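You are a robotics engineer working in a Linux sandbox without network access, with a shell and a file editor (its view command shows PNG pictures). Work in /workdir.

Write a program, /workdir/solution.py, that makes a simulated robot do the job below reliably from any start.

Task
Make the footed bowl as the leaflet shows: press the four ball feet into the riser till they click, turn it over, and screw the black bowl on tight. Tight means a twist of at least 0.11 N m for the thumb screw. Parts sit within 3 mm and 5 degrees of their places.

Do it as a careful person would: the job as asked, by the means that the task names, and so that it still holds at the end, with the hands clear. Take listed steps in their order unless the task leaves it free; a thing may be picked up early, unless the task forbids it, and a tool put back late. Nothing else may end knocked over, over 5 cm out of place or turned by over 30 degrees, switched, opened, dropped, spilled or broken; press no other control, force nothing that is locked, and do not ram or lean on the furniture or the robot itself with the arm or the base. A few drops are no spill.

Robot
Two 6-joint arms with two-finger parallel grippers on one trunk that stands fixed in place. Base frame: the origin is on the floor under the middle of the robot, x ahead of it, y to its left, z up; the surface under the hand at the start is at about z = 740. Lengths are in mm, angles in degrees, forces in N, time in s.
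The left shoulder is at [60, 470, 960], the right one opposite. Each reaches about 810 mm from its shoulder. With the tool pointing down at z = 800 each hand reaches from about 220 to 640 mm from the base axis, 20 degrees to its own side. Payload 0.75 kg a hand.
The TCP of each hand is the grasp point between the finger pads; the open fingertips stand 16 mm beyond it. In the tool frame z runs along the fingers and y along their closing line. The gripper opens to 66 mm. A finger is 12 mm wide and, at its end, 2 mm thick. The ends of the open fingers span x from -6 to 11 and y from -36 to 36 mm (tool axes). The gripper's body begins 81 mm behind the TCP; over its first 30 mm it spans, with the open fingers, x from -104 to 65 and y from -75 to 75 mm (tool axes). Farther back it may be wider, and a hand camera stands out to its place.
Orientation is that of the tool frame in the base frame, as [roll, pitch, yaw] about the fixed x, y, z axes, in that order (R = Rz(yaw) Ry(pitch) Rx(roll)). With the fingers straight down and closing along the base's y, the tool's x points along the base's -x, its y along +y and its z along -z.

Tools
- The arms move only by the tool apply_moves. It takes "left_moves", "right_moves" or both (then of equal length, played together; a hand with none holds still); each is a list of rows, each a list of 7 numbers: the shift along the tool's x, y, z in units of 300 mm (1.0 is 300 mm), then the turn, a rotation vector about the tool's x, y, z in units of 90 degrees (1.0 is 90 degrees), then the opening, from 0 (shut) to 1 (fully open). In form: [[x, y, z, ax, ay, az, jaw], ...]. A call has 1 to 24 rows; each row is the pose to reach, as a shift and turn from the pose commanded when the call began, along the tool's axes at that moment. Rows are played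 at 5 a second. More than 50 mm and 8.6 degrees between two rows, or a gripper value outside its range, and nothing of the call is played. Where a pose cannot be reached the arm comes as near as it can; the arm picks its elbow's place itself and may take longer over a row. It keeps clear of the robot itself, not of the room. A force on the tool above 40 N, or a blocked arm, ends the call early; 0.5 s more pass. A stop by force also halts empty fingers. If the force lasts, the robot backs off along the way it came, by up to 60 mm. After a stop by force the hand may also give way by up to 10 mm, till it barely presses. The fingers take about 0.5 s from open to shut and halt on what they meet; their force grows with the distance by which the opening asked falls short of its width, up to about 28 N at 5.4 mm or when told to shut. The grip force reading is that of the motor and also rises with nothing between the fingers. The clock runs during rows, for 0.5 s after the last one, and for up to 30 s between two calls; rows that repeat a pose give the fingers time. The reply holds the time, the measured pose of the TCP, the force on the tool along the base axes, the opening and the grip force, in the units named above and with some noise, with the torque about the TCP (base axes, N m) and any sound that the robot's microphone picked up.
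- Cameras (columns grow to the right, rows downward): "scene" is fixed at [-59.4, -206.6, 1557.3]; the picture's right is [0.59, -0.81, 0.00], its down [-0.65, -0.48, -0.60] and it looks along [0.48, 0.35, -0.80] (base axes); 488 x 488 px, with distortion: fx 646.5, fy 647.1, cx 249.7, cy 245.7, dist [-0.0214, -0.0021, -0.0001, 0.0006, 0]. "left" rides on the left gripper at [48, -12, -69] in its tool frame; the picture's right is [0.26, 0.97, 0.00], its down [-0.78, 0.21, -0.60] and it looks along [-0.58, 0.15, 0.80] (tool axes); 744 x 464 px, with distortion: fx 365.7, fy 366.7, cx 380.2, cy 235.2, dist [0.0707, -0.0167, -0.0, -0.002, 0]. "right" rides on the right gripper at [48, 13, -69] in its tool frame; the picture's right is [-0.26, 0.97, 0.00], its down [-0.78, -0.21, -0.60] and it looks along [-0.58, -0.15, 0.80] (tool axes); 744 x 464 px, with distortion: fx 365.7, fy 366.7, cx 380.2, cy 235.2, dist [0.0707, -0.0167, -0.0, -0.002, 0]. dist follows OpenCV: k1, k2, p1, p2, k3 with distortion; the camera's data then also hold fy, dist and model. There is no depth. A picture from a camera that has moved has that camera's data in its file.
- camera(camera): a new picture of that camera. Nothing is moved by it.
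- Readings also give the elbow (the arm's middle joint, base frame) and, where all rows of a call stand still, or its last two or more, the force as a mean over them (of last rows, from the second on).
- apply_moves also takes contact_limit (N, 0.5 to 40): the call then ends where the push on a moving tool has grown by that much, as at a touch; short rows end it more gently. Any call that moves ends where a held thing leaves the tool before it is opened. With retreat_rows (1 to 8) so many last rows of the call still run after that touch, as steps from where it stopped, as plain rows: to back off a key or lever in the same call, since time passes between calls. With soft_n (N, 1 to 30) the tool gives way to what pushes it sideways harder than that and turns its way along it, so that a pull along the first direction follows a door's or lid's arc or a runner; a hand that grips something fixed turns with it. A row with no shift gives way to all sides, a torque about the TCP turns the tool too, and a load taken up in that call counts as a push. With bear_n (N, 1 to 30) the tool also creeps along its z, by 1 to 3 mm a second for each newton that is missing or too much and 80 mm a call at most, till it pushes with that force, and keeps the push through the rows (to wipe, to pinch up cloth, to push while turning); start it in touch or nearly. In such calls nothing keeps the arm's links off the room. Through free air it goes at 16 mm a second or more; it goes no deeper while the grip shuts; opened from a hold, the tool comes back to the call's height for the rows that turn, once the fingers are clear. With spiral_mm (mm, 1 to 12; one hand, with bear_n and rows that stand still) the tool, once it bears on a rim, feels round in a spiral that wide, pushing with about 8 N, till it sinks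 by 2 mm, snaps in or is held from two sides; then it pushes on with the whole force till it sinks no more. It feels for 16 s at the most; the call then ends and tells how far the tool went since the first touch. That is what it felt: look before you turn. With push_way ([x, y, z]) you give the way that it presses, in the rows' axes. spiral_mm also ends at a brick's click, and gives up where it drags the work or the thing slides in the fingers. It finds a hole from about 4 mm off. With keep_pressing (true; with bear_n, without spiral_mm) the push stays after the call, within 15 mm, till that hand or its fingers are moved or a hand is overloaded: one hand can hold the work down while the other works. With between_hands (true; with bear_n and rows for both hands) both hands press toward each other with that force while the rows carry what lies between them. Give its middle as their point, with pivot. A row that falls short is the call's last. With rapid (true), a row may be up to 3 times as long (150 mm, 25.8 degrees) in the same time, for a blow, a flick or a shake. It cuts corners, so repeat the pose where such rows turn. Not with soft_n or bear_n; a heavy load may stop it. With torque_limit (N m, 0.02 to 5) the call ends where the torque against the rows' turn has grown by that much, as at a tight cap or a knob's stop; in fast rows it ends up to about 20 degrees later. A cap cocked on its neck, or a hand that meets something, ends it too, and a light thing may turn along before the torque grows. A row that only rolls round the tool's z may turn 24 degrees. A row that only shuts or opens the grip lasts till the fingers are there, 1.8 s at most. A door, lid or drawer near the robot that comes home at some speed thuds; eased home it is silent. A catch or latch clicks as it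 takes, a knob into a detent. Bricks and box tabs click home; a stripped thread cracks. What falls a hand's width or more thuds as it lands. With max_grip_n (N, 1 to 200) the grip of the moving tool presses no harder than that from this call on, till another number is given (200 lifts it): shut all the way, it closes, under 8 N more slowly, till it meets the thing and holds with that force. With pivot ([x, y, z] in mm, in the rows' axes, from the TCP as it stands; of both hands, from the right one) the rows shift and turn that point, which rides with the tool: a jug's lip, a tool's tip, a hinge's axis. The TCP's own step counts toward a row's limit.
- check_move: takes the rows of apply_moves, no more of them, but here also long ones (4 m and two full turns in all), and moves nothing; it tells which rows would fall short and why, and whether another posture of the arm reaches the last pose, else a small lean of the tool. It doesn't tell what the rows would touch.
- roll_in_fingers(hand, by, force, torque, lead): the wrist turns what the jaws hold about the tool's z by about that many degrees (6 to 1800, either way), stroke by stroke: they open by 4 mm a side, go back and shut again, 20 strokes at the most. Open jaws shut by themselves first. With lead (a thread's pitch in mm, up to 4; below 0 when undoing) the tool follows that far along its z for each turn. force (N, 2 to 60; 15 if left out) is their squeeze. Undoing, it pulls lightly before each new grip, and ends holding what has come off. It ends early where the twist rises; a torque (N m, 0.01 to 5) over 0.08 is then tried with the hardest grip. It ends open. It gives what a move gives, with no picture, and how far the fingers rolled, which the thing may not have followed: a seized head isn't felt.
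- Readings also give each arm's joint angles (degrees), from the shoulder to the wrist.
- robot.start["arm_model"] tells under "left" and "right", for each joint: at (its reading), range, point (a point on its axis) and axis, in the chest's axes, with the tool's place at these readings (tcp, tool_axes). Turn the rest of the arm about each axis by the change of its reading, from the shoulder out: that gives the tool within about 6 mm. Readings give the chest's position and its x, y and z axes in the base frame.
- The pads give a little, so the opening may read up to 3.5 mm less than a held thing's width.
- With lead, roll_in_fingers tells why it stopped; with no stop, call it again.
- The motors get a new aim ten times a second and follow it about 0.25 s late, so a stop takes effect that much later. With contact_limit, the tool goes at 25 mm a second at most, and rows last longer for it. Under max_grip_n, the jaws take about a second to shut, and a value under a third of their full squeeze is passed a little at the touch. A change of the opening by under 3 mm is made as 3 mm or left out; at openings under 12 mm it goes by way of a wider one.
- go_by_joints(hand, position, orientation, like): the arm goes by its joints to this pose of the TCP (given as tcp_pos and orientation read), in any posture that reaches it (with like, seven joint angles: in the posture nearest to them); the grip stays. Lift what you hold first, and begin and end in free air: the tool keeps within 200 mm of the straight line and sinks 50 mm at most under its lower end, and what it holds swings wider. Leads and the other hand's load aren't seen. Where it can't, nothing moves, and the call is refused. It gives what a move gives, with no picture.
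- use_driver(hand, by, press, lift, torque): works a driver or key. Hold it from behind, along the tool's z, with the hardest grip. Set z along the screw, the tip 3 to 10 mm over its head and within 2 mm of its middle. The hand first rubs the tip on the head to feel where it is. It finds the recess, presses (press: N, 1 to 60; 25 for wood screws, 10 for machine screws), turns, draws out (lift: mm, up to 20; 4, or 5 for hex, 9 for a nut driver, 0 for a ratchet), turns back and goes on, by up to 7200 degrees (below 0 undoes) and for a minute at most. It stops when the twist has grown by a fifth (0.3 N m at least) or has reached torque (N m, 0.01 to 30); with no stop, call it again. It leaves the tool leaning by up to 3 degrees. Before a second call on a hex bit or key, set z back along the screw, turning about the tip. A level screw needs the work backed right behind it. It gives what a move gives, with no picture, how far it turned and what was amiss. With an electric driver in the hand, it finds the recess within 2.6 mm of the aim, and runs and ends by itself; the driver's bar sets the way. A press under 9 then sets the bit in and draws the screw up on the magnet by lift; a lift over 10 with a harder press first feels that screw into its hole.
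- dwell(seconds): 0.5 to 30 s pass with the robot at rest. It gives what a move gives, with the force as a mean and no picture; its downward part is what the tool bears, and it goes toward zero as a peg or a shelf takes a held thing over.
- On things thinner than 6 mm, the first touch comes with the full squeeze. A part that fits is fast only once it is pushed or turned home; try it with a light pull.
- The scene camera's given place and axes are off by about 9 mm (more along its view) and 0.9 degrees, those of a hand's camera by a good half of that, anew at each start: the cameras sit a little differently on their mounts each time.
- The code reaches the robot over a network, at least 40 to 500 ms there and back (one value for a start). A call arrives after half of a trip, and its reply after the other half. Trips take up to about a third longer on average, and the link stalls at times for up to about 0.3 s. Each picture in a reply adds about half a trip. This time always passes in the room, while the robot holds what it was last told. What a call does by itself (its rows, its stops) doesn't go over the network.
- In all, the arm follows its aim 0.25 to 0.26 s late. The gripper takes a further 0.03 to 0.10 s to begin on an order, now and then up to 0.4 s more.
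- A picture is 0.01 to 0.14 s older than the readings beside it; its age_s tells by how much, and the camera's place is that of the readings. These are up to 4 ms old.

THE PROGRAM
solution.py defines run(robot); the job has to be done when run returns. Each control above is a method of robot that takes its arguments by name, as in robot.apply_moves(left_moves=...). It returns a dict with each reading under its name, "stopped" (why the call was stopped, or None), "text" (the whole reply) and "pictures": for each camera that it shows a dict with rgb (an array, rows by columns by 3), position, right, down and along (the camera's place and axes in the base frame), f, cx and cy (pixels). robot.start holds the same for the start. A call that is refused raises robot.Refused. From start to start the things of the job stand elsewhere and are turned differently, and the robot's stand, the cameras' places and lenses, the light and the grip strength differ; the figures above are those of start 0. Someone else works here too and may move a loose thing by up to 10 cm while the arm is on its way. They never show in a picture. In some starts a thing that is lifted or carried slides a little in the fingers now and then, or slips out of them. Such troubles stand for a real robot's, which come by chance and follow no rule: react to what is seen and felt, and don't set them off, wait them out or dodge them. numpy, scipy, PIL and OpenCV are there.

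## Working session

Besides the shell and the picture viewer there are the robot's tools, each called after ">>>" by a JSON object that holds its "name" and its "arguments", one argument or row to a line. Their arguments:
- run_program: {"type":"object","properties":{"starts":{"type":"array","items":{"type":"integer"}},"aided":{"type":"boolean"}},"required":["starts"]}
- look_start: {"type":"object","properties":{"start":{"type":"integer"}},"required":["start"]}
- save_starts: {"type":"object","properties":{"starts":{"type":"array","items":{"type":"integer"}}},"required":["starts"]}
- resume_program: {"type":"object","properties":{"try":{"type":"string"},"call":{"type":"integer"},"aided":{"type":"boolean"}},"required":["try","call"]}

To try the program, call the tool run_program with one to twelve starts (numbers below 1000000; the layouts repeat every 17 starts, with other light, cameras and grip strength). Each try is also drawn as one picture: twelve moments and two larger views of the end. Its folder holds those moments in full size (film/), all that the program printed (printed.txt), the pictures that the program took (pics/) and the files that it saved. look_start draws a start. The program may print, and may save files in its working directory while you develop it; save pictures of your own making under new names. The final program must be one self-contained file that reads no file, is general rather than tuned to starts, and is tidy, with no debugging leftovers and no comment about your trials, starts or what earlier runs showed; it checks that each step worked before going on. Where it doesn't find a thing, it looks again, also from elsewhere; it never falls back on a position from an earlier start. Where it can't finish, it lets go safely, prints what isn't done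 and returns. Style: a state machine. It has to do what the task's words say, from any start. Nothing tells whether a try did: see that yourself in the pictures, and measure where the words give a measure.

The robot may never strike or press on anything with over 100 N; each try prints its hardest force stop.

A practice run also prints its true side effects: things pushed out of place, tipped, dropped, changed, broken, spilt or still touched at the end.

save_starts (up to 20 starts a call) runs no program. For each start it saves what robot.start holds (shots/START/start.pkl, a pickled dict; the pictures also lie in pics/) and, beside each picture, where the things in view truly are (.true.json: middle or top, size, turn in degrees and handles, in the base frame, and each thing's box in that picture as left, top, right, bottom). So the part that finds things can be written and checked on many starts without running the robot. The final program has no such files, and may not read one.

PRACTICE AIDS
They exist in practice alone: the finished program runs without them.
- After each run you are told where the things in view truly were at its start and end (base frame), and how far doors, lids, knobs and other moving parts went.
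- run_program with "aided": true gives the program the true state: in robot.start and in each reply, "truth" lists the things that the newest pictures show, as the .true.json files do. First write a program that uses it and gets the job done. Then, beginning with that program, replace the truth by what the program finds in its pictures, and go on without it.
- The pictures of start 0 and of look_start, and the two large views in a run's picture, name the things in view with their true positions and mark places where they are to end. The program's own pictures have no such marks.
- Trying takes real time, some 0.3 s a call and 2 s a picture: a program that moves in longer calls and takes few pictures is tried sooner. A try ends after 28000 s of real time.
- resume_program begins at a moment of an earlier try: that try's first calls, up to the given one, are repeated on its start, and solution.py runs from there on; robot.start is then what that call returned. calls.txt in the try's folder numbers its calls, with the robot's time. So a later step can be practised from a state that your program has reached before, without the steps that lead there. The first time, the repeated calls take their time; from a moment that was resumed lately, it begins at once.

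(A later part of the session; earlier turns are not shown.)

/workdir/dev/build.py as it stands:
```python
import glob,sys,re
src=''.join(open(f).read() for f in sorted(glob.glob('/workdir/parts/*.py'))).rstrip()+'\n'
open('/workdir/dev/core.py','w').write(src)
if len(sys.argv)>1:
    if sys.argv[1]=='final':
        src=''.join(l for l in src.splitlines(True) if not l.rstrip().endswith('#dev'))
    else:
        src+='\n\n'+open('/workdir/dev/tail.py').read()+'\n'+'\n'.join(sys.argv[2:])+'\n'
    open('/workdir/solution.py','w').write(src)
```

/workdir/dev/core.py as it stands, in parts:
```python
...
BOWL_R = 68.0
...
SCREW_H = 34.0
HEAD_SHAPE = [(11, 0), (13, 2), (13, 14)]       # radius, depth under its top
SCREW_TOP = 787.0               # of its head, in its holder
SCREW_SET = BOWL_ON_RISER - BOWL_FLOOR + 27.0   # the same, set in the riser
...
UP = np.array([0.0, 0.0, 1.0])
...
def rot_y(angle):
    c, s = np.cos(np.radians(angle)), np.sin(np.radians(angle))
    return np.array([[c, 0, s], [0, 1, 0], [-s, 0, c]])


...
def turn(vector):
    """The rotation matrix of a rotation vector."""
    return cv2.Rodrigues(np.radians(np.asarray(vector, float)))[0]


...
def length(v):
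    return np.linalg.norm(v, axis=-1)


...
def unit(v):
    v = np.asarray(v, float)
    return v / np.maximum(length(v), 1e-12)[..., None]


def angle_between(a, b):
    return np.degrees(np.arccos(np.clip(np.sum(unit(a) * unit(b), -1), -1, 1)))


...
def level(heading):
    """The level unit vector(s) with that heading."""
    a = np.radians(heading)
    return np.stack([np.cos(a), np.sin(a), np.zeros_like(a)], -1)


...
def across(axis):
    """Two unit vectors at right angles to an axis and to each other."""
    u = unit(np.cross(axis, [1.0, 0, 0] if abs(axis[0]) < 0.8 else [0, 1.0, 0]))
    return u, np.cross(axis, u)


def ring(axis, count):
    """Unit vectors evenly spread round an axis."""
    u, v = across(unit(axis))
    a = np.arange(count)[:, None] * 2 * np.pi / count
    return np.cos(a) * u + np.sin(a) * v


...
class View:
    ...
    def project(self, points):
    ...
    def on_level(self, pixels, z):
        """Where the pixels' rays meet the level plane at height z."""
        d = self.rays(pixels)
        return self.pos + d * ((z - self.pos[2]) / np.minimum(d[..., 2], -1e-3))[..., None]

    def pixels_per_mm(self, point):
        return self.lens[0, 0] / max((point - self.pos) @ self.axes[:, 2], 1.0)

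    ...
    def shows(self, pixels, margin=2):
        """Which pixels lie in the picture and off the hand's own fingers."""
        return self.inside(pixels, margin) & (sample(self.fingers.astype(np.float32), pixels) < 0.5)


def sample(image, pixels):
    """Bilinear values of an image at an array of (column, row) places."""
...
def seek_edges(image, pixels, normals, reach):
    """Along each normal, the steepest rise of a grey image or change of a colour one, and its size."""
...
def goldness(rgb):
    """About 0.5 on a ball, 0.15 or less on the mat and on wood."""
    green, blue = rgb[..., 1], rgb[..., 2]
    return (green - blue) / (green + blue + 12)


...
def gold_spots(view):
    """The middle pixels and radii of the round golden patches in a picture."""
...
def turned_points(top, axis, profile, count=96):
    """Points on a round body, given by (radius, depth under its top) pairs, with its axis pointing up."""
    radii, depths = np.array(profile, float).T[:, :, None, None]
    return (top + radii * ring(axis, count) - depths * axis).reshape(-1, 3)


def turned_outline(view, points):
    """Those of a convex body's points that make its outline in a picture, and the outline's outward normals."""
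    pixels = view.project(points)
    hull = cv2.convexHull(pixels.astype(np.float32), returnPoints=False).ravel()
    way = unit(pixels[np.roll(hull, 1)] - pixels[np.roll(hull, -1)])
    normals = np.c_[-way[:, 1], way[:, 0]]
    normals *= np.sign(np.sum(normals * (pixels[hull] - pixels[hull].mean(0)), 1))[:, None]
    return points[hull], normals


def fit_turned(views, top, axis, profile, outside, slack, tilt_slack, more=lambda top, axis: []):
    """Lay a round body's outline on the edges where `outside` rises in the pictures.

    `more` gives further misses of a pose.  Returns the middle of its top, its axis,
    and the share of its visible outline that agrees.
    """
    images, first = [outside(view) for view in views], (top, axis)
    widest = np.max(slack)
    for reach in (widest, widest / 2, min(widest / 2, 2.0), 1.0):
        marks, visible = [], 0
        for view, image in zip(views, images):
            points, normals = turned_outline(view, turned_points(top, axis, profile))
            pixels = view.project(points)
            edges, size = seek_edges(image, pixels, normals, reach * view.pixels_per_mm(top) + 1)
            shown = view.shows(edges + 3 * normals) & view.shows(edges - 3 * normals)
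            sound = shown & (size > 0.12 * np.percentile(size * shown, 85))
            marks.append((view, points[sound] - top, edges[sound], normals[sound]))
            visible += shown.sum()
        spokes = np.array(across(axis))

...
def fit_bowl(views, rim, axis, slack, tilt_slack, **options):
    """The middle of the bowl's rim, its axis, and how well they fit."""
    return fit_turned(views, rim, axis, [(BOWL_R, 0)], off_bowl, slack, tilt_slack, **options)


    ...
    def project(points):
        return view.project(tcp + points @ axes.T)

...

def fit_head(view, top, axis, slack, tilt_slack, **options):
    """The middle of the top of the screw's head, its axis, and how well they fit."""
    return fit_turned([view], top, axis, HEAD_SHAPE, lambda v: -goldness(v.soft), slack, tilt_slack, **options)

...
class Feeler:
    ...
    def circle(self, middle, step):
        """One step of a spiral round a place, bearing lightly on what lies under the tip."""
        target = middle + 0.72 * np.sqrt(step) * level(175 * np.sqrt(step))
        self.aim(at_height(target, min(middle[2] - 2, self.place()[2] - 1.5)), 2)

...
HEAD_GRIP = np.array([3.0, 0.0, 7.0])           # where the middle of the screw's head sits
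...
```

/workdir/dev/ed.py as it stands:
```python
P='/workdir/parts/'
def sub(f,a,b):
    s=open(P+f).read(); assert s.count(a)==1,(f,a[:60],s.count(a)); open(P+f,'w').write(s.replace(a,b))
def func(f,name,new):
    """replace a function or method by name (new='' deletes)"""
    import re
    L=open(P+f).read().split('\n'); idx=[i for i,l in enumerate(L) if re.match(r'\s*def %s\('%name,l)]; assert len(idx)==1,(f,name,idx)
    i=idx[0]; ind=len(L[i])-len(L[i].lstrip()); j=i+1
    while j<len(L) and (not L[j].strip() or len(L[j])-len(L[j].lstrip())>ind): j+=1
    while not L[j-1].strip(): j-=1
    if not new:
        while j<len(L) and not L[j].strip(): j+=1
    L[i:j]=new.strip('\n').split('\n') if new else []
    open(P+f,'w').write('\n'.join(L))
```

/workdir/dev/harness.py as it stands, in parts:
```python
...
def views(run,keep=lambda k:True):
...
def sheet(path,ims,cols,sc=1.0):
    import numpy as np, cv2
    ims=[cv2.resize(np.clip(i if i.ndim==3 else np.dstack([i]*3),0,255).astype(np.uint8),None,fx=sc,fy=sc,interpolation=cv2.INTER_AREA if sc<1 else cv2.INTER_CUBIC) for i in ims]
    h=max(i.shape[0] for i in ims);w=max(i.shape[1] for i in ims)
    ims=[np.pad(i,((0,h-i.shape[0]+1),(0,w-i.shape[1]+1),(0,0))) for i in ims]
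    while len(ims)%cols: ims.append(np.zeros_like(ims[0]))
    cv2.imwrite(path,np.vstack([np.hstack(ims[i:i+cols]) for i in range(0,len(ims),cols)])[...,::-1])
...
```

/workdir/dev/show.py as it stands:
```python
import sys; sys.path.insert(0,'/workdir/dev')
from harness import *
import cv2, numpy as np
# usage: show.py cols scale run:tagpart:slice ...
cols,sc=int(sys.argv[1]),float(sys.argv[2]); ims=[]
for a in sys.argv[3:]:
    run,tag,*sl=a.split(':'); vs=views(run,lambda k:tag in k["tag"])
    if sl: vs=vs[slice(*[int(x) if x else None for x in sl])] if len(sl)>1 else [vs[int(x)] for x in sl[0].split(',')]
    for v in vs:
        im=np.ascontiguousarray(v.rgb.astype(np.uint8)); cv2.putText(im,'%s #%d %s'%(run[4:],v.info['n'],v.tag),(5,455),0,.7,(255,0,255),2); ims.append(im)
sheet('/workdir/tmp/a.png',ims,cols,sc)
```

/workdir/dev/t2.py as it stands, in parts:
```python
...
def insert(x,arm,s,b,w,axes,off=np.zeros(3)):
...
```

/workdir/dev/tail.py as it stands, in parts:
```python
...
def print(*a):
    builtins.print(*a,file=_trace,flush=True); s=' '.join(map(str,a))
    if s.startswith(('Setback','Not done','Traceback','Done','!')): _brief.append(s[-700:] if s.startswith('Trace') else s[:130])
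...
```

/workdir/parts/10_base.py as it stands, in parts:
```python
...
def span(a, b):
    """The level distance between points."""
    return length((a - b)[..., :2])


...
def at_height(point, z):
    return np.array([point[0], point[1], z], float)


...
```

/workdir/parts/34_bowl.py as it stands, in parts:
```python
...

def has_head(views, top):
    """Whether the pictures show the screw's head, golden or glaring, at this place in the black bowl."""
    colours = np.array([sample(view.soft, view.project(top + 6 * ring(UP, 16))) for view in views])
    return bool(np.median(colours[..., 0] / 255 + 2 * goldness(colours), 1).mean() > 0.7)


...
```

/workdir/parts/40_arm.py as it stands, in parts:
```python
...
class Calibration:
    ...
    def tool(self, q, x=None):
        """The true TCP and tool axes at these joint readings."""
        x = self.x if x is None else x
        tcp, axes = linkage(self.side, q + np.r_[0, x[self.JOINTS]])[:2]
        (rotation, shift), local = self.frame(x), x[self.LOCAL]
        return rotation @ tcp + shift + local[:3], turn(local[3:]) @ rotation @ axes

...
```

View /workdir/tmp/a.png

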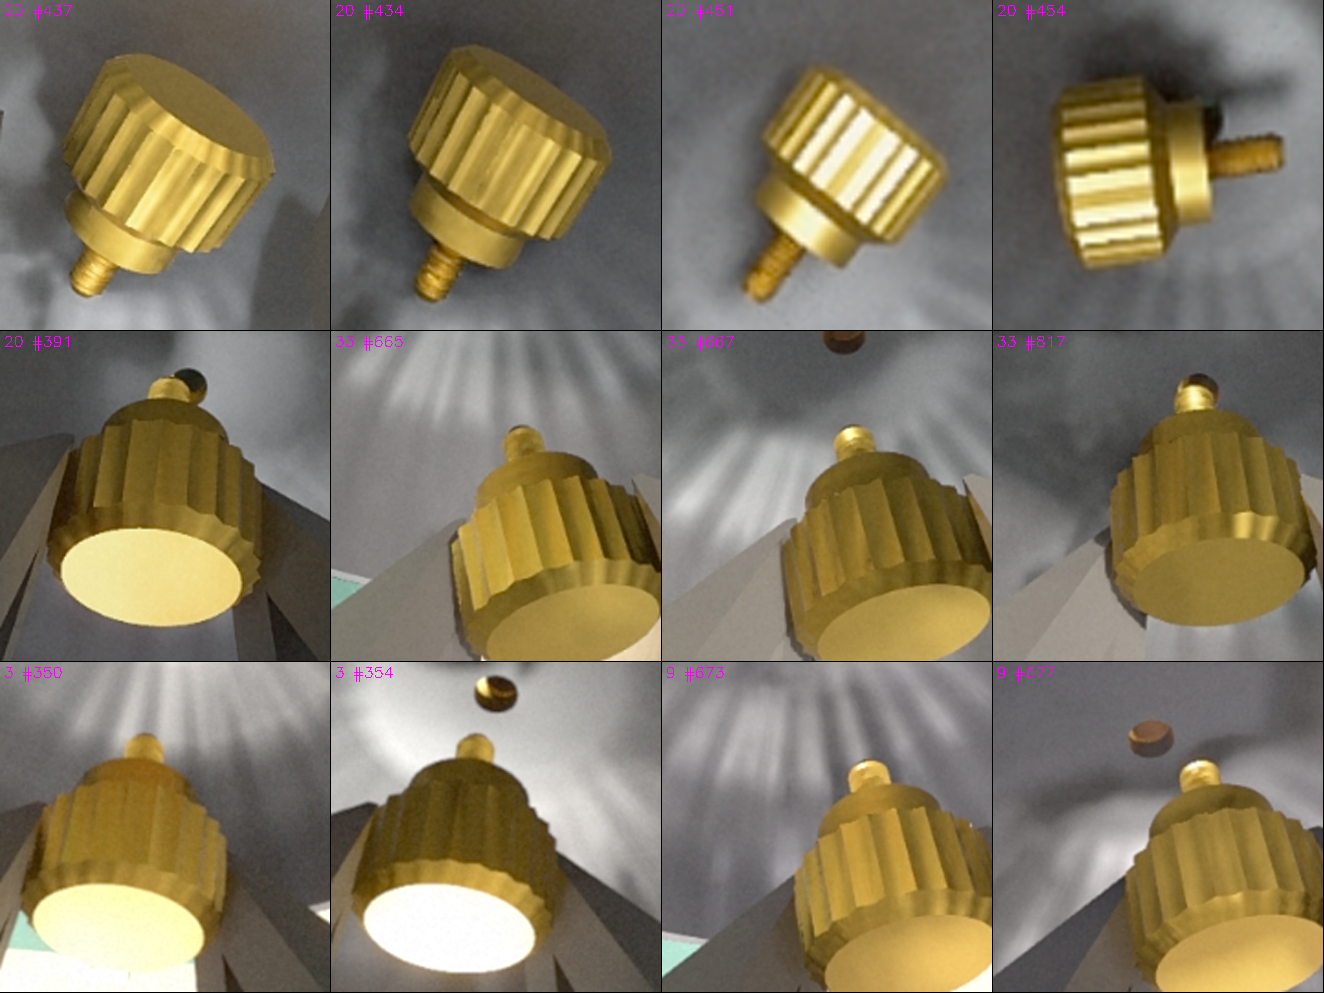

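```bash
cd /workdir; cat > tmp/e.py <<'E'
import sys; sys.path.insert(0,'/workdir/dev')
from ed import *
sub('10_base.py','HEAD_SHAPE = [(11, 0), (13, 2), (13, 14)]       # radius, depth under its top\n',
 'SCREW_SHAPE = [[(11, 0), (12.8, 2), (12.8, 14), (11, 16)],       # head, collar and shank: radius, depth under the top\n               [(8.3, 16), (8.3, 22)], [(2.9, 22), (2.9, 33.3), (2.3, 34)]]\n')
func('34_bowl.py','turned_outline','''
def turned_outline(view, top, axis, shape):
    """The points on the outline of a round body of convex parts in a picture, and the outline's outward normals."""
    parts = [turned_points(top, axis, profile) for profile in shape]
    parts = [part[cv2.convexHull(view.project(part).astype(np.float32), returnPoints=False).ravel()] for part in parts]
    hulls = [view.project(part).astype(np.float32) for part in parts]
    points, normals = [], []
    for part, hull in zip(parts, hulls):
        normal = unit(np.roll(hull, 1, 0) - np.roll(hull, -1, 0))[:, ::-1] * [1, -1]
        normal *= np.sign(np.sum(normal * (hull - hull.mean(0)), 1))[:, None]
        free = [all(other is hull or cv2.pointPolygonTest(other, pixel.tolist(), True) < -2 for other in hulls)
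                for pixel in hull]
        points.append(part[free])
        normals.append(normal[free])
    return np.vstack(points), np.vstack(normals)
''')
sub('34_bowl.py','def fit_turned(views, top, axis, profile,','def fit_turned(views, top, axis, shape,')
sub('34_bowl.py','turned_outline(view, turned_points(top, axis, profile))','turned_outline(view, top, axis, shape)')
sub('34_bowl.py','[(BOWL_R, 0)], off_bowl','[[(BOWL_R, 0)]], off_bowl')
func('34_bowl.py','fit_head','''
def fit_screw(views, poses, slack, tilt_slack, parts=3):
    """The middle of the top of the screw's head, its axis and how well they fit, from the best of some guesses."""
    return max((fit_turned(views, top, axis, SCREW_SHAPE[:parts], lambda view: -goldness(view.soft), slack, tilt_slack)
                for top, axis in poses), key=lambda fit: fit[2])
''')
E
python3 tmp/e.py; python3 dev/build.py; cat > tmp/q2.py <<'E'
import sys; sys.path.insert(0,'/workdir/dev')
from harness import *
import numpy as np, core, re, time
from core import *
np.set_printoptions(precision=1,suppress=True,linewidth=220)
ims=[]
def draw(v,top,axis,h=None):
    p,_=turned_outline(v,top,axis,core.SCREW_SHAPE); px=v.project(p); c=v.project(top-14*axis); h=int(24*v.pixels_per_mm(top)); c=c.astype(int)
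    im=np.pad(np.clip(255*(v.rgb/255)**.7,0,255).astype(np.uint8),((h,h),(h,h),(0,0)))[c[1]:c[1]+2*h,c[0]:c[0]+2*h]
    im=cv2.resize(im,(330,330),interpolation=cv2.INTER_CUBIC)
    for q in (px-c+h+.5)*330/2/h-.5: cv2.circle(im,tuple(q.round().astype(int)),1,(255,0,0),-1)
    cv2.putText(im,'#%d'%v.info['n'],(3,15),0,.5,(255,0,255)); ims.append(im)
if __name__=='__main__':
  for ns in ((434,437),(451,454)):
    vs=views('030_start20',lambda k:k['n'] in ns); c=np.array([420,204,805.]); t0=time.time()
    top,ax,sh=fit_screw(vs,[(c+7*level(a),level(a)) for a in np.arange(0,360,30.)],7.0,20.); print(top,ax,sh,time.time()-t0)
    for v in vs: draw(v,top,ax)
  for run,ns in (('030_start20',(391,)),('030_start33',(665,817)),('030_start3',(354,))):
    for v in views(run,lambda k:k['n'] in ns):
        tcp,ax=v.tool; w=ax@rot_y(24)@UP; top,a,sh=fit_screw([v],[(tcp+ax@HEAD_GRIP-7*w,-w)],4.0,6.); print((top-7*a-tcp)@ax,-a@ax*57.3,sh); draw(v,top,a)
  sheet('tmp/a.png',ims,4,1)
E
python3 tmp/q2.py
```

```text
[421.  191.3 804.6] [ 0.  -1.   0.1] 0.8495297805642633 0.8576047420501709
[428.  198.5 802.1] [ 0.9  0.  -0.4] 0.474025974025974 0.6891613006591797
[ 3.3 -0.8  3.6] [22.7  1.8 52.6] 0.9223300970873787
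[2.7 0.5 3.3] [20.6 -6.1 53.1] 0.9396551724137931
[6.4 0.5 8. ] [23.8  0.4 52.1] 0.9848484848484849
[ 1.   1.1 14.7] [21.9  1.1 52.9] 0.6119402985074627
```

View /workdir/tmp/a.png

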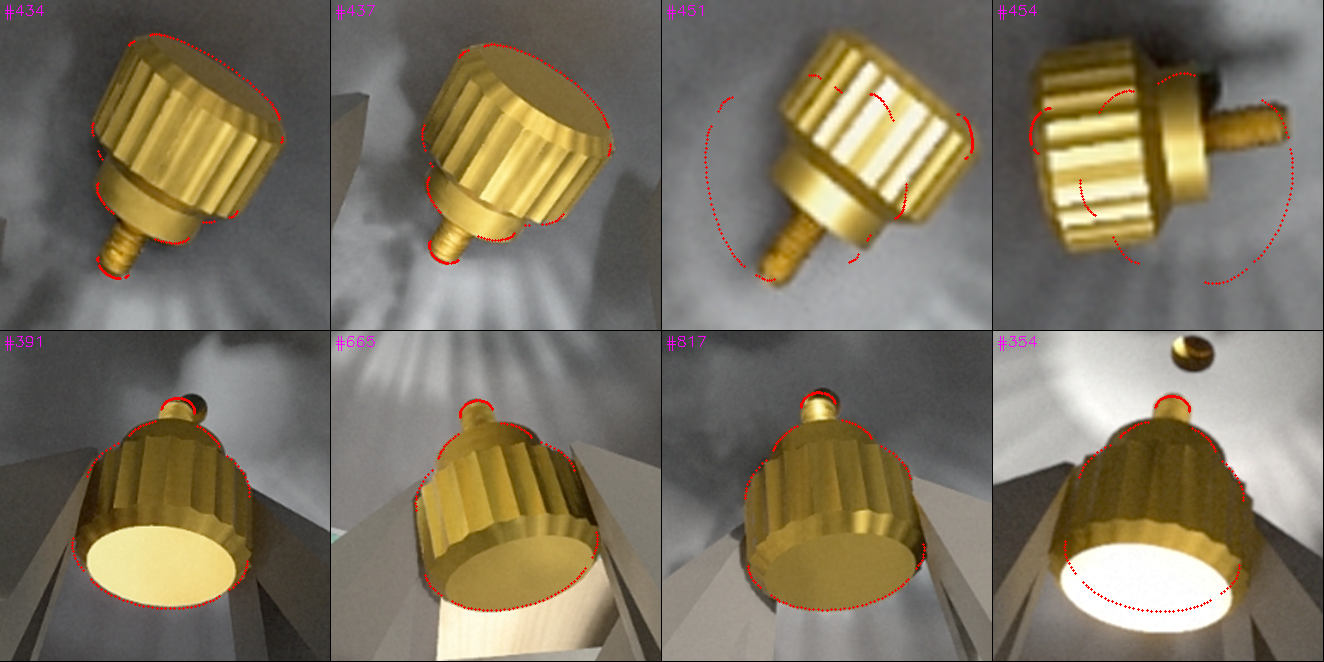

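```bash
cd /workdir; cat > tmp/e.py <<'E'
import sys; sys.path.insert(0,'/workdir/dev')
from ed import *
func('34_bowl.py','has_head','''
def off_brass(view):
    """A picture that rises from the screw's brass, golden or glaring, to whatever is behind it."""
    return -np.maximum(np.minimum(goldness(view.soft), 0.45), 0.35 * np.clip((view.soft[..., 0] - 205) / 40, 0, 1))


def has_head(views, top):
    """Whether the pictures show the screw's head, golden or glaring, at this place in the black bowl."""
    colours = np.array([sample(view.soft, view.project(top + 6 * ring(UP, 16))) for view in views])
    return bool(np.median(colours[..., 0] / 255 + 2 * goldness(colours), 1).mean() > 0.7)
''')
sub('34_bowl.py','lambda view: -goldness(view.soft), slack','off_brass, slack')
E
python3 tmp/e.py; python3 dev/build.py; cat > tmp/q3.py <<'E'
import sys; sys.path.insert(0,'/workdir/dev'); sys.path.insert(0,'tmp')
from q2 import *
from scipy.optimize import least_squares
V=[]
for run in ('028_start22','028_start28','030_start20','030_start33','030_start3','030_start9'):
    vs=views(run,lambda k:k['tag'].startswith('set_screw'))
    for v in (vs[:2] if '33' not in run else vs[:2]+vs[-3:-1]): v.run=run; V.append(v)
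L=[views('030_start20',lambda k:k['n'] in ns) for ns in ((434,437),(451,454))]
def shape(p): return [[(p[0],0),(p[1],p[2]),(p[1],p[3]),(p[0],p[3]+p[2])],[(p[4],p[3]+p[2]),(p[4],p[5])],[(p[6],p[5]),(p[6],p[7]-.7),(p[6]-.6,p[7])]]
p=np.array([11,12.8,2,14,8.3,22,2.7,34.])
for it in range(3):
    core.SCREW_SHAPE=shape(p); F=[]
    for v in V:
        tcp,ax=v.tool; w=ax@rot_y(24)@UP; F.append(([v],*fit_screw([v],[(tcp+ax@HEAD_GRIP-7*w,-w)],4.0,6.)))
    for vs in L: F.append((vs,*fit_screw(vs,[(np.array([420,203,805.])+7*level(a),level(a)) for a in np.arange(0,360,30.)],7.0,20.)))
    M=[]
    for vs,top,a,sh in F:
        m=[]
        for v in vs:
            pts,nor=turned_outline(v,top,a,shape(p)); e,s=seek_edges(off_brass(v),v.project(pts),nor,3); ok=(s>.03)&v.shows(e+3*nor)
            allp=np.vstack([turned_points(top,a,q) for q in shape(p)]); idx=length(pts[:,None]-allp).argmin(1); m.append((v,idx[ok],e[ok],nor[ok]))
        M.append(m)
    def res(x):
        out=[(x[:8]-p)*np.r_[np.ones(7)*.5,30]]
        for k,((vs,top,a,sh),m) in enumerate(zip(F,M)):
            if sh<.7: continue
            y=x[8+5*k:13+5*k]; R=turn(y[3:]@np.array(across(a))); allp=np.vstack([turned_points(0*top,a,q) for q in shape(x[:8])])@R.T+top+y[:3]
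            out+=[np.sum((v.project(allp[i])-e)*n,1) for v,i,e,n in m]
            if len(vs)==1: tcp,ax=vs[0].tool; out.append([(top+y[:3]-7*R@a-tcp)@ax[:,1]*3])
        return np.concatenate(out)
    p=least_squares(res,np.r_[p,np.zeros(5*len(F))],loss='soft_l1',max_nfev=6).x[:8]; print(p)
for vs,top,a,sh in F:
    v=vs[0]; tcp,ax=v.tool; t=[t for t in v.truth if 'screw' in t['name']][0]
    print(getattr(v,'run','L')[2:],v.side[0],v.info['n'],(top-7*a-tcp)@ax,-a@ax*57.3,'%.2f'%sh,'tilt %.0f/%d'%(angle_between(a,UP),180-t['tilt']))
for k in (0,2,4,6,10,11,12,13): draw(F[k][0][0],*F[k][1:3])
for k in (-2,-1):
    for v in F[k][0]: draw(v,*F[k][1:3])
sheet('tmp/a.png',ims,4,1)
E
timeout 550 python3 tmp/q3.py
```

```text
[10.9 13.   2.  14.4  8.6 22.6  2.7 34. ]
[11.  13.2  2.2 13.8  8.7 22.4  2.8 33.9]
[11.  13.2  2.3 13.7  8.7 22.4  2.8 33.9]
8_start22 l 577 [3.  0.5 6.3] [22.3 -0.  52.8] 0.79 tilt 1/0
8_start22 l 579 [2.1 0.6 7.5] [23.  -0.  52.5] 0.98 tilt 1/1
8_start28 r 531 [ 2.8 -0.7  7.2] [22.8  0.5 52.6] 1.00 tilt 1/1
8_start28 r 533 [ 3.3 -0.7  5.9] [23.4  0.7 52.3] 0.99 tilt 2/1
0_start20 l 389 [2.  0.1 6.6] [22.1  0.3 52.9] 0.99 tilt 1/0
0_start20 l 391 [ 2.1 -0.5  4.7] [25.3  1.3 51.4] 0.93 tilt 25/23
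0_start33 r 665 [1.3 0.6 4.3] [23.8 -6.4 51.7] 1.00 tilt 7/7
0_start33 r 667 [1.4 0.8 3.6] [24.8 -6.6 51.2] 0.84 tilt 9/8
0_start33 r 801 [5.2 0.3 9.1] [25.1  0.8 51.5] 0.93 tilt 22/20
0_start33 r 815 [5.1 0.5 8.9] [27.1 -0.9 50.5] 0.82 tilt 24/20
0_start3 l 350 [ 4.4 -0.2  5.3] [22.4  1.1 52.7] 0.76 tilt 2/1
0_start3 l 352 [ 3.4 -0.1  6.6] [23.5  1.2 52.3] 0.98 tilt 1/1
0_start9 r 673 [3.8 0.4 5.4] [23.2 -4.4 52.2] 0.91 tilt 4/5
0_start9 r 675 [4.4 0.7 4. ] [21.6 -4.9 52.9] 0.98 tilt 1/1
 l 434 [12.3 -0.5 58.4] [-55.6 -13.9   1.6] 0.98 tilt 89/90
 l 451 [-31.5  13.7 171.5] [ 11.6  49.9 -25.7] 0.49 tilt 119/90
```

View /workdir/tmp/a.png

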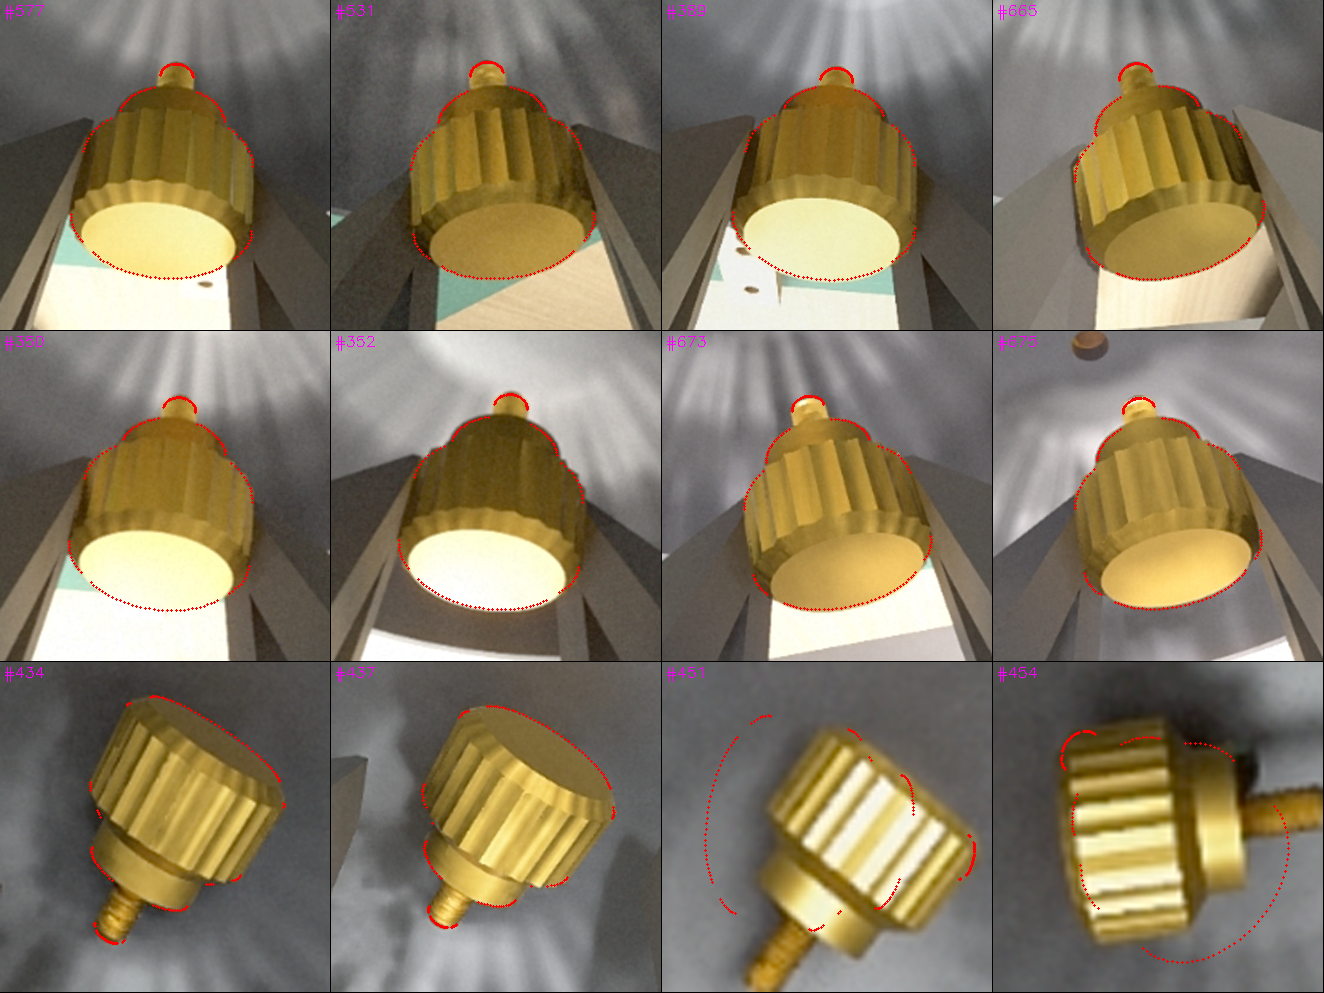

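```bash
cd /workdir; f(){ sed -n "/$2/,\$p" runs/$1/trace.txt | sed -E 's/([0-9]\.[0-9]{2})[0-9]+/\1/g; s/ +/ /g; s/\.0([],])/\1/g' | grep -vE "^ \[ ?-?[0-9.]+ -?[0-9.]+ -?[0-9.]+ ?\]$|views|held at|in after|pushed|socket \[|^bowl \[|^riser \[[^]]*\] [0-9.]+$" | awk '/^-- /{printf "%s ",$2$3; next}{print}' | cut -c1-190 | head -$3; }; f 030_start5 SURVEY 48; echo; f 030_start14 SURVEY 60 | tail -14
```

```text
SURVEY#0 match [(-6785, 0, 1), (-1604, 0, 0), (-88, 0, 2)]
gold [333.6 135.9 761.1] [398.7 43.2 780. ] [ 389. -134.9 752.1] [ 275.9 -156. 752.1] [279.5 389.7 761.1]
CHECK_RISER#36 riser [350.1 232.4 767. ] 45.0 [False False False False] True []
TAKE_FOOT#39 bowl moved [385. 385. 799.] [345. 417. 799.] 0.66
Setback in take_foot: a foot is not where it was
RECOVER#44 SURVEY#46 gold [333.3 134.3 761.1] [ 389.1 -134.9 752.1] [ 275.3 -156. 752.1] [277.3 389.2 761.1] [403.5 37.9 761.1]
CHECK_RISER#65 riser [350.1 232.5 767. ] 45.0 [False False False False] True []
TAKE_FOOT#68 foot [333.5 136.3 761.1] tilt 83 heading 117 score 1.9 left fit lean 32 gap 3.0 cost 3.1
 in hand [ 3.9 -0.1 8.1] [ 3.7 -0. 8.6] alpha 70.9 side -3.2 score 2.2
LAY_FOOT#82  lay at [370. 110. 761.1] cost 0.5 lean 3 tilt 74 heading -124
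TAKE_FOOT#90 foot [371.9 111. 761.1] tilt 69 heading -128 score 2.0 left fit lean 30 gap 12.6 cost -0.5
 in hand [ 3.6 -0.1 9.8] [ 5.2 -0.4 6.8] alpha 34.7 side -0.1 score 2.1
FIT_FOOT#106  in hand [ 3.6 -0.1 9.8] [ 5.2 -0.4 6.8] alpha 33.5 side -0.1 score 1.0
 not in [ 2.1 -1.2 -0.4]
 in hand [ 3.3 -0.1 9.6] [ 5. -0.4 6.5] alpha 33.1 side 1.7 score 1.2
 not in [ 0.5 -0.8 0.2]
 in hand [3.1 0. 9.5] [ 5. -0.4 6.3] alpha 32.9 side 2.6 score 1.1
 not in [ 0.9 -0.2 0.1]
 in hand [3.1 0. 9.5] [ 5. -0.4 6.2] alpha 33.1 side 2.5 score 1.3
CHECK_RISER#168 riser [351.7 225.1 767. ] 44.0 [False False False True] True []
TAKE_FOOT#170 Setback in take_foot: a foot lies where no hand can take it
RECOVER#174 SURVEY#176 gold [ 388.8 -135.5 752.1] [ 275.2 -156.4 752.1] [398.8 46.6 780. ] [280.8 387.6 761.1]
CHECK_RISER#195 riser [351.7 225.1 767. ] 44.0 [False False False True] True []
TAKE_FOOT#198 foot [ 275.9 -154.9 752.1] tilt 68 heading -99 score 0.5 right carry lean 12 gap 11.8 cost 0.4
LAY_FOOT#214  lay at [370. 110. 761.1] cost 8.6 lean 41 tilt 96 heading 26
TAKE_FOOT#220 foot [376.9 111.4 761.1] tilt 70 heading 28 score 1.9 left fit lean 30 gap 11.2 cost -0.6
 in hand [ 6. -0. 8.8] [ 6.7 -0.2 7.5] alpha 36.1 side 3.4 score 2.0
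FIT_FOOT#238  in hand [ 5.7 -0. 8.6] [ 7.4 -0.4 5.4] alpha 34.4 side 3.4 score 1.5
CHECK_RISER#259 riser [351.9 226.1 767. ] 43.0 [ True False False True] True []
TAKE_FOOT#261 foot [ 388.4 -134. 752.1] tilt 81 heading -150 score 0.6 right carry lean 12 gap 9.3 cost 0.6
LAY_FOOT#279  lay at [220. 20. 761.1] cost 7.0 lean 15 tilt 84 heading -145
TAKE_FOOT#285 foot [223.7 13.9 761.1] tilt 85 heading -150 score 1.8 left fit lean 32 gap 5.5 cost 1.7
 in hand [ 4.8 -0.2 8.9] [ 5.7 -0.4 7.2] alpha 48.1 side -0.5 score 2.4
FIT_FOOT#302  in hand [ 4.6 -0.3 8.8] [ 5.3 -0.5 7.6] alpha 48.2 side 0.2 score 2.3
CHECK_RISER#325 riser [353.2 225.6 767. ] 44.0 [ True False True True] True []
TAKE_FOOT#328 Setback in take_foot: a foot lies where no hand can take it
RECOVER#333 SURVEY#335 gold [397.6 46.4 780. ] [277.2 388.9 761.1]
CHECK_RISER#354 riser [353.1 225.6 767. ] 44.0 [ True False True True] True []
TAKE_FOOT#357 Setback in take_foot: a foot is not where it was
RECOVER#362 SURVEY#364 gold [280.3 387.9 780. ] [403.9 37.7 761.1]
CHECK_RISER#383 riser [353.1 225.6 767. ] 44.0 [ True False True True] True []
TAKE_FOOT#386 foot [396.6 48.7 761.1] tilt 91 heading 123 score 0.2 left carry lean 0 gap 1.6 cost 2.9
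Setback in take_foot: a foot is not where it was
RECOVER#394 SURVEY#396 gold [278. 387.4 761.1] [408.1 41.9 761.1]
CHECK_RISER#419 riser [353.1 225.6 767. ] 44.0 [ True False True True] True []
TAKE_FOOT#422 foot [396.7 49. 761.1] tilt 117 heading -119 score 0.2 left carry lean 0 gap 1.6 cost 2.6
Setback in take_foot: a foot is not where it was
RECOVER#430 SURVEY#432 gold [400.3 39.5 780. ] [278.6 392.6 761.1]

 in hand [ 2. 0.4 10. ] [2.9 0.2 8.3] alpha 47.7 side -2.0 score 2.5
FIT_FOOT#185  in hand [1.8 0.1 9.9] [ 2.6 -0.1 8.5] alpha 48.4 side -0.3 score 2.2
CHECK_RISER#214 riser [408.7 273.4 767. ] 43.0 [ True False True True] True []
TAKE_FOOT#217 foot [ 517.6 -119.7 752.1] tilt 64 heading -49 score 0.3 right carry lean 36 gap 4.6 cost 6.9
LAY_FOOT#233 Setback in lay_foot: no free place for a foot
RECOVER#233 Setback in recover: no free place for a foot
RECOVER#234 Setback in recover: no free place for a foot
RECOVER#234 Setback in recover: no free place for a foot
RECOVER#234 Setback in recover: no free place for a foot
RECOVER#234 Setback in recover: no free place for a foot
RECOVER#234 Setback in recover: no free place for a foot
RECOVER#234 Setback in recover: no free place for a foot
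Setback in recover: no free place for a foot
Not done: the four feet pressed into the riser, the riser turned over, the bowl set on the riser, the screw tightened
```

```bash
cd /workdir; python3 dev/show.py 4 0.45 030_start5:take_foot:0,1,6,7,-9,-8,-7,-6 030_start5:sweep:0,2 030_start14:take_foot:-2,-1
```

```text
(no output)
```

View /workdir/tmp/a.png

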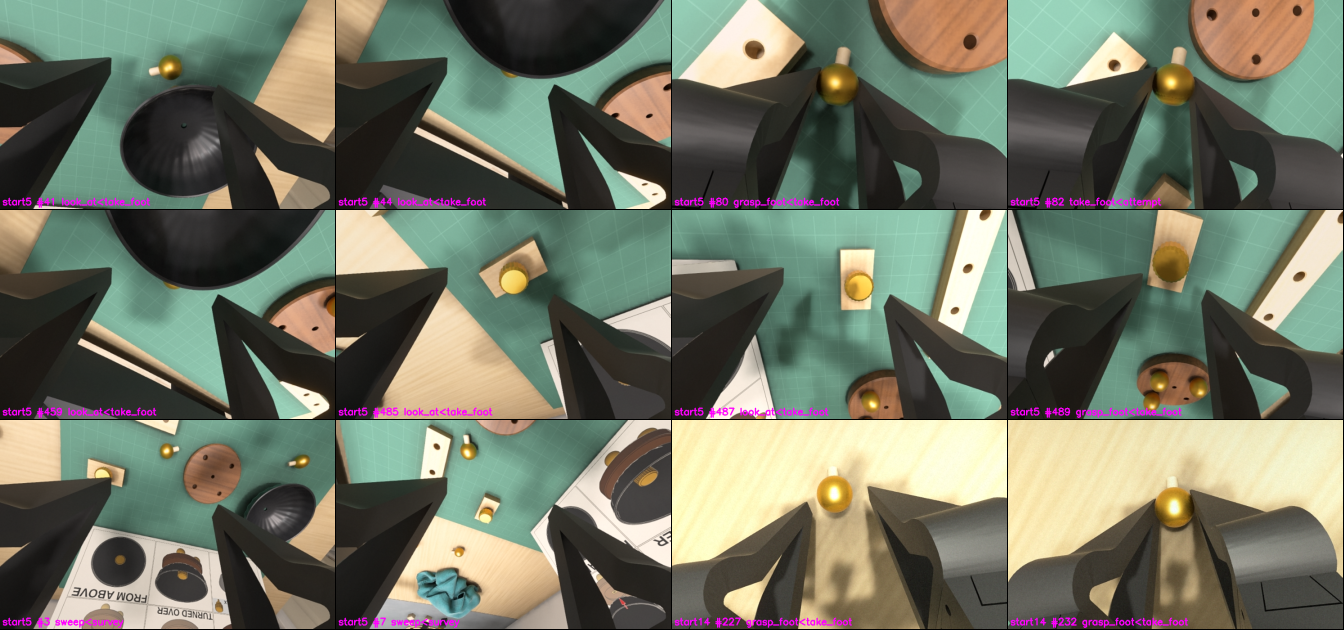

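```bash
cd /workdir; cp -r parts tmp/parts_bak2; grep -h "pushed" runs/030_*/trace.txt | sed -E 's/ +/ /g' | cut -c1-62 | paste - - - | column -t -s$'\t' | head -12; cat > tmp/e.py <<'E'
import sys; sys.path.insert(0,'/workdir/dev')
from ed import *
import re
s=open(P+'10_base.py').read()
s=re.sub(r'SCREW_SHAPE = .*?\]\]\n', '''SCREW_SHAPE = [[(11, 0), (13.2, 2.3), (13.2, 13.7), (11, 16)],   # head, collar and shank: radius, depth under the top
               [(8.7, 16), (8.7, 22.4)], [(2.8, 22.4), (2.8, 33.3), (2.2, 34)]]
SHOULDER_DEPTH = 22.4           # of the collar's face, under the head's top
''', s, flags=re.S); s=s.replace('SHOULDER_DEPTH = 22.4  ','COLLAR_DEPTH = 22.4    '); open(P+'10_base.py','w').write(s)
func('34_bowl.py','turned_outline','''
def turned_outline(view, top, axis, shape):
    """Points on the outline of a round body of convex parts in a picture, and the outline's outward normals."""
    parts = []
    for profile in shape:
        points = turned_points(top, axis, profile)
        hull = cv2.convexHull(view.project(points).astype(np.float32), returnPoints=False).ravel()
        loop = points[np.r_[hull, hull[0]]]
        run = np.r_[0, np.cumsum(length(np.diff(view.project(loop), axis=0)))]
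        parts.append(np.array([np.interp(np.linspace(0, run[-1], 80, endpoint=False), run, c) for c in loop.T]).T)
    hulls = [view.project(part).astype(np.float32) for part in parts]
    points, normals = [], []
    for part, hull in zip(parts, hulls):
        normal = unit(np.roll(hull, 1, 0) - np.roll(hull, -1, 0))[:, ::-1] * [1, -1]
        normal *= np.sign(np.sum(normal * (hull - hull.mean(0)), 1))[:, None]
        free = [all(other is hull or cv2.pointPolygonTest(other, pixel.tolist(), True) < -2 for other in hulls)
                for pixel in hull]
        points.append(part[free])
        normals.append(normal[free])
    return np.vstack(points), np.vstack(normals)
''')
E
python3 tmp/e.py; python3 dev/build.py; cat > tmp/q3.py <<'E'
import sys; sys.path.insert(0,'/workdir/dev'); sys.path.insert(0,'tmp')
from q2 import *
ob=core.off_brass
for run in ('028_start22','028_start28','030_start33','030_start3','030_start9','030_start20'):
  for tag,z in (('sight_head<take',787.),('sight_head<tighten',815.)):
    vs=views(run,lambda k:k['tag'].startswith(tag))[:11]
    for name,f in (('brass',ob),('gold ',lambda v:-goldness(v.soft))):
      core.off_brass=f; out=[]
      for v in vs:
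        sp=min((v.on_level(p,z-6) for p,r in gold_spots(v)),key=lambda p:span(p,v.tool[0]),default=v.tool[0])
        if z>800: sp=v.tool[0]
        top,a,sh=fit_screw([v],[(at_height(sp,z),UP)],np.array([7,7,3.]),.1,2); out.append('%.1f/%.0f'%(top[2],sh*100))
      if out: print(run[2:],tag[11:15],name,*out)
E
timeout 550 python3 tmp/q3.py
```

```text
8_start22 take brass 774.8/45 787.0/92
8_start22 take gold  774.9/48 786.5/95
8_start22 tigh brass 816.2/100 817.3/95 817.6/90 816.5/92 816.0/93 815.2/94 814.5/89 813.4/94 813.0/93 812.2/93 811.0/100
8_start22 tigh gold  816.1/100 817.3/95 817.6/90 816.5/92 816.0/93 815.1/90 814.5/89 813.4/93 813.0/93 812.2/93 810.9/100
8_start28 take brass 785.3/99 786.3/98
8_start28 take gold  785.0/100 785.9/97
8_start28 tigh brass 816.7/98 817.4/99 817.0/95 816.6/96 815.8/94 815.1/96 814.3/92 813.4/92 812.6/95 811.8/94
8_start28 tigh gold  816.2/96 817.3/98 817.0/94 816.6/95 815.7/94 815.1/92 814.2/91 813.4/91 812.5/94 811.7/92
0_start33 take brass 785.4/97 786.4/96 785.4/97 786.4/97
0_start33 take gold  785.1/97 786.2/96 785.2/99 786.2/99
0_start33 tigh brass 743.2/35
0_start33 tigh gold  739.5/31
0_start3 take brass 794.1/51 786.4/98
0_start3 take gold  790.7/29 786.3/100
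0_start3 tigh brass 816.2/100 817.4/98 817.9/81 817.1/88 816.1/88 815.2/84 814.7/83 813.9/89 813.4/82 812.8/85
0_start3 tigh gold  816.2/100 817.4/96 817.9/79 817.1/88 816.1/88 815.2/83 814.8/83 813.9/86 813.4/81 812.8/83
0_start9 take brass 786.0/98 786.5/98
0_start9 take gold  785.7/95 786.2/97
0_start9 tigh brass 816.9/100 818.0/96 818.9/84 818.0/80 816.8/86 816.5/83 815.0/90 814.6/86 813.6/90 813.6/86
0_start9 tigh gold  816.9/100 818.0/96 818.9/84 818.0/80 816.8/86 816.5/83 815.0/90 814.6/86 813.6/90 813.6/86
0_start20 take brass 794.3/51 787.0/92
0_start20 take gold  798.5/57 786.7/93
0_start20 tigh brass 816.1/20 807.7/42
0_start20 tigh gold  826.3/26 807.8/44bash: column: command not found
```

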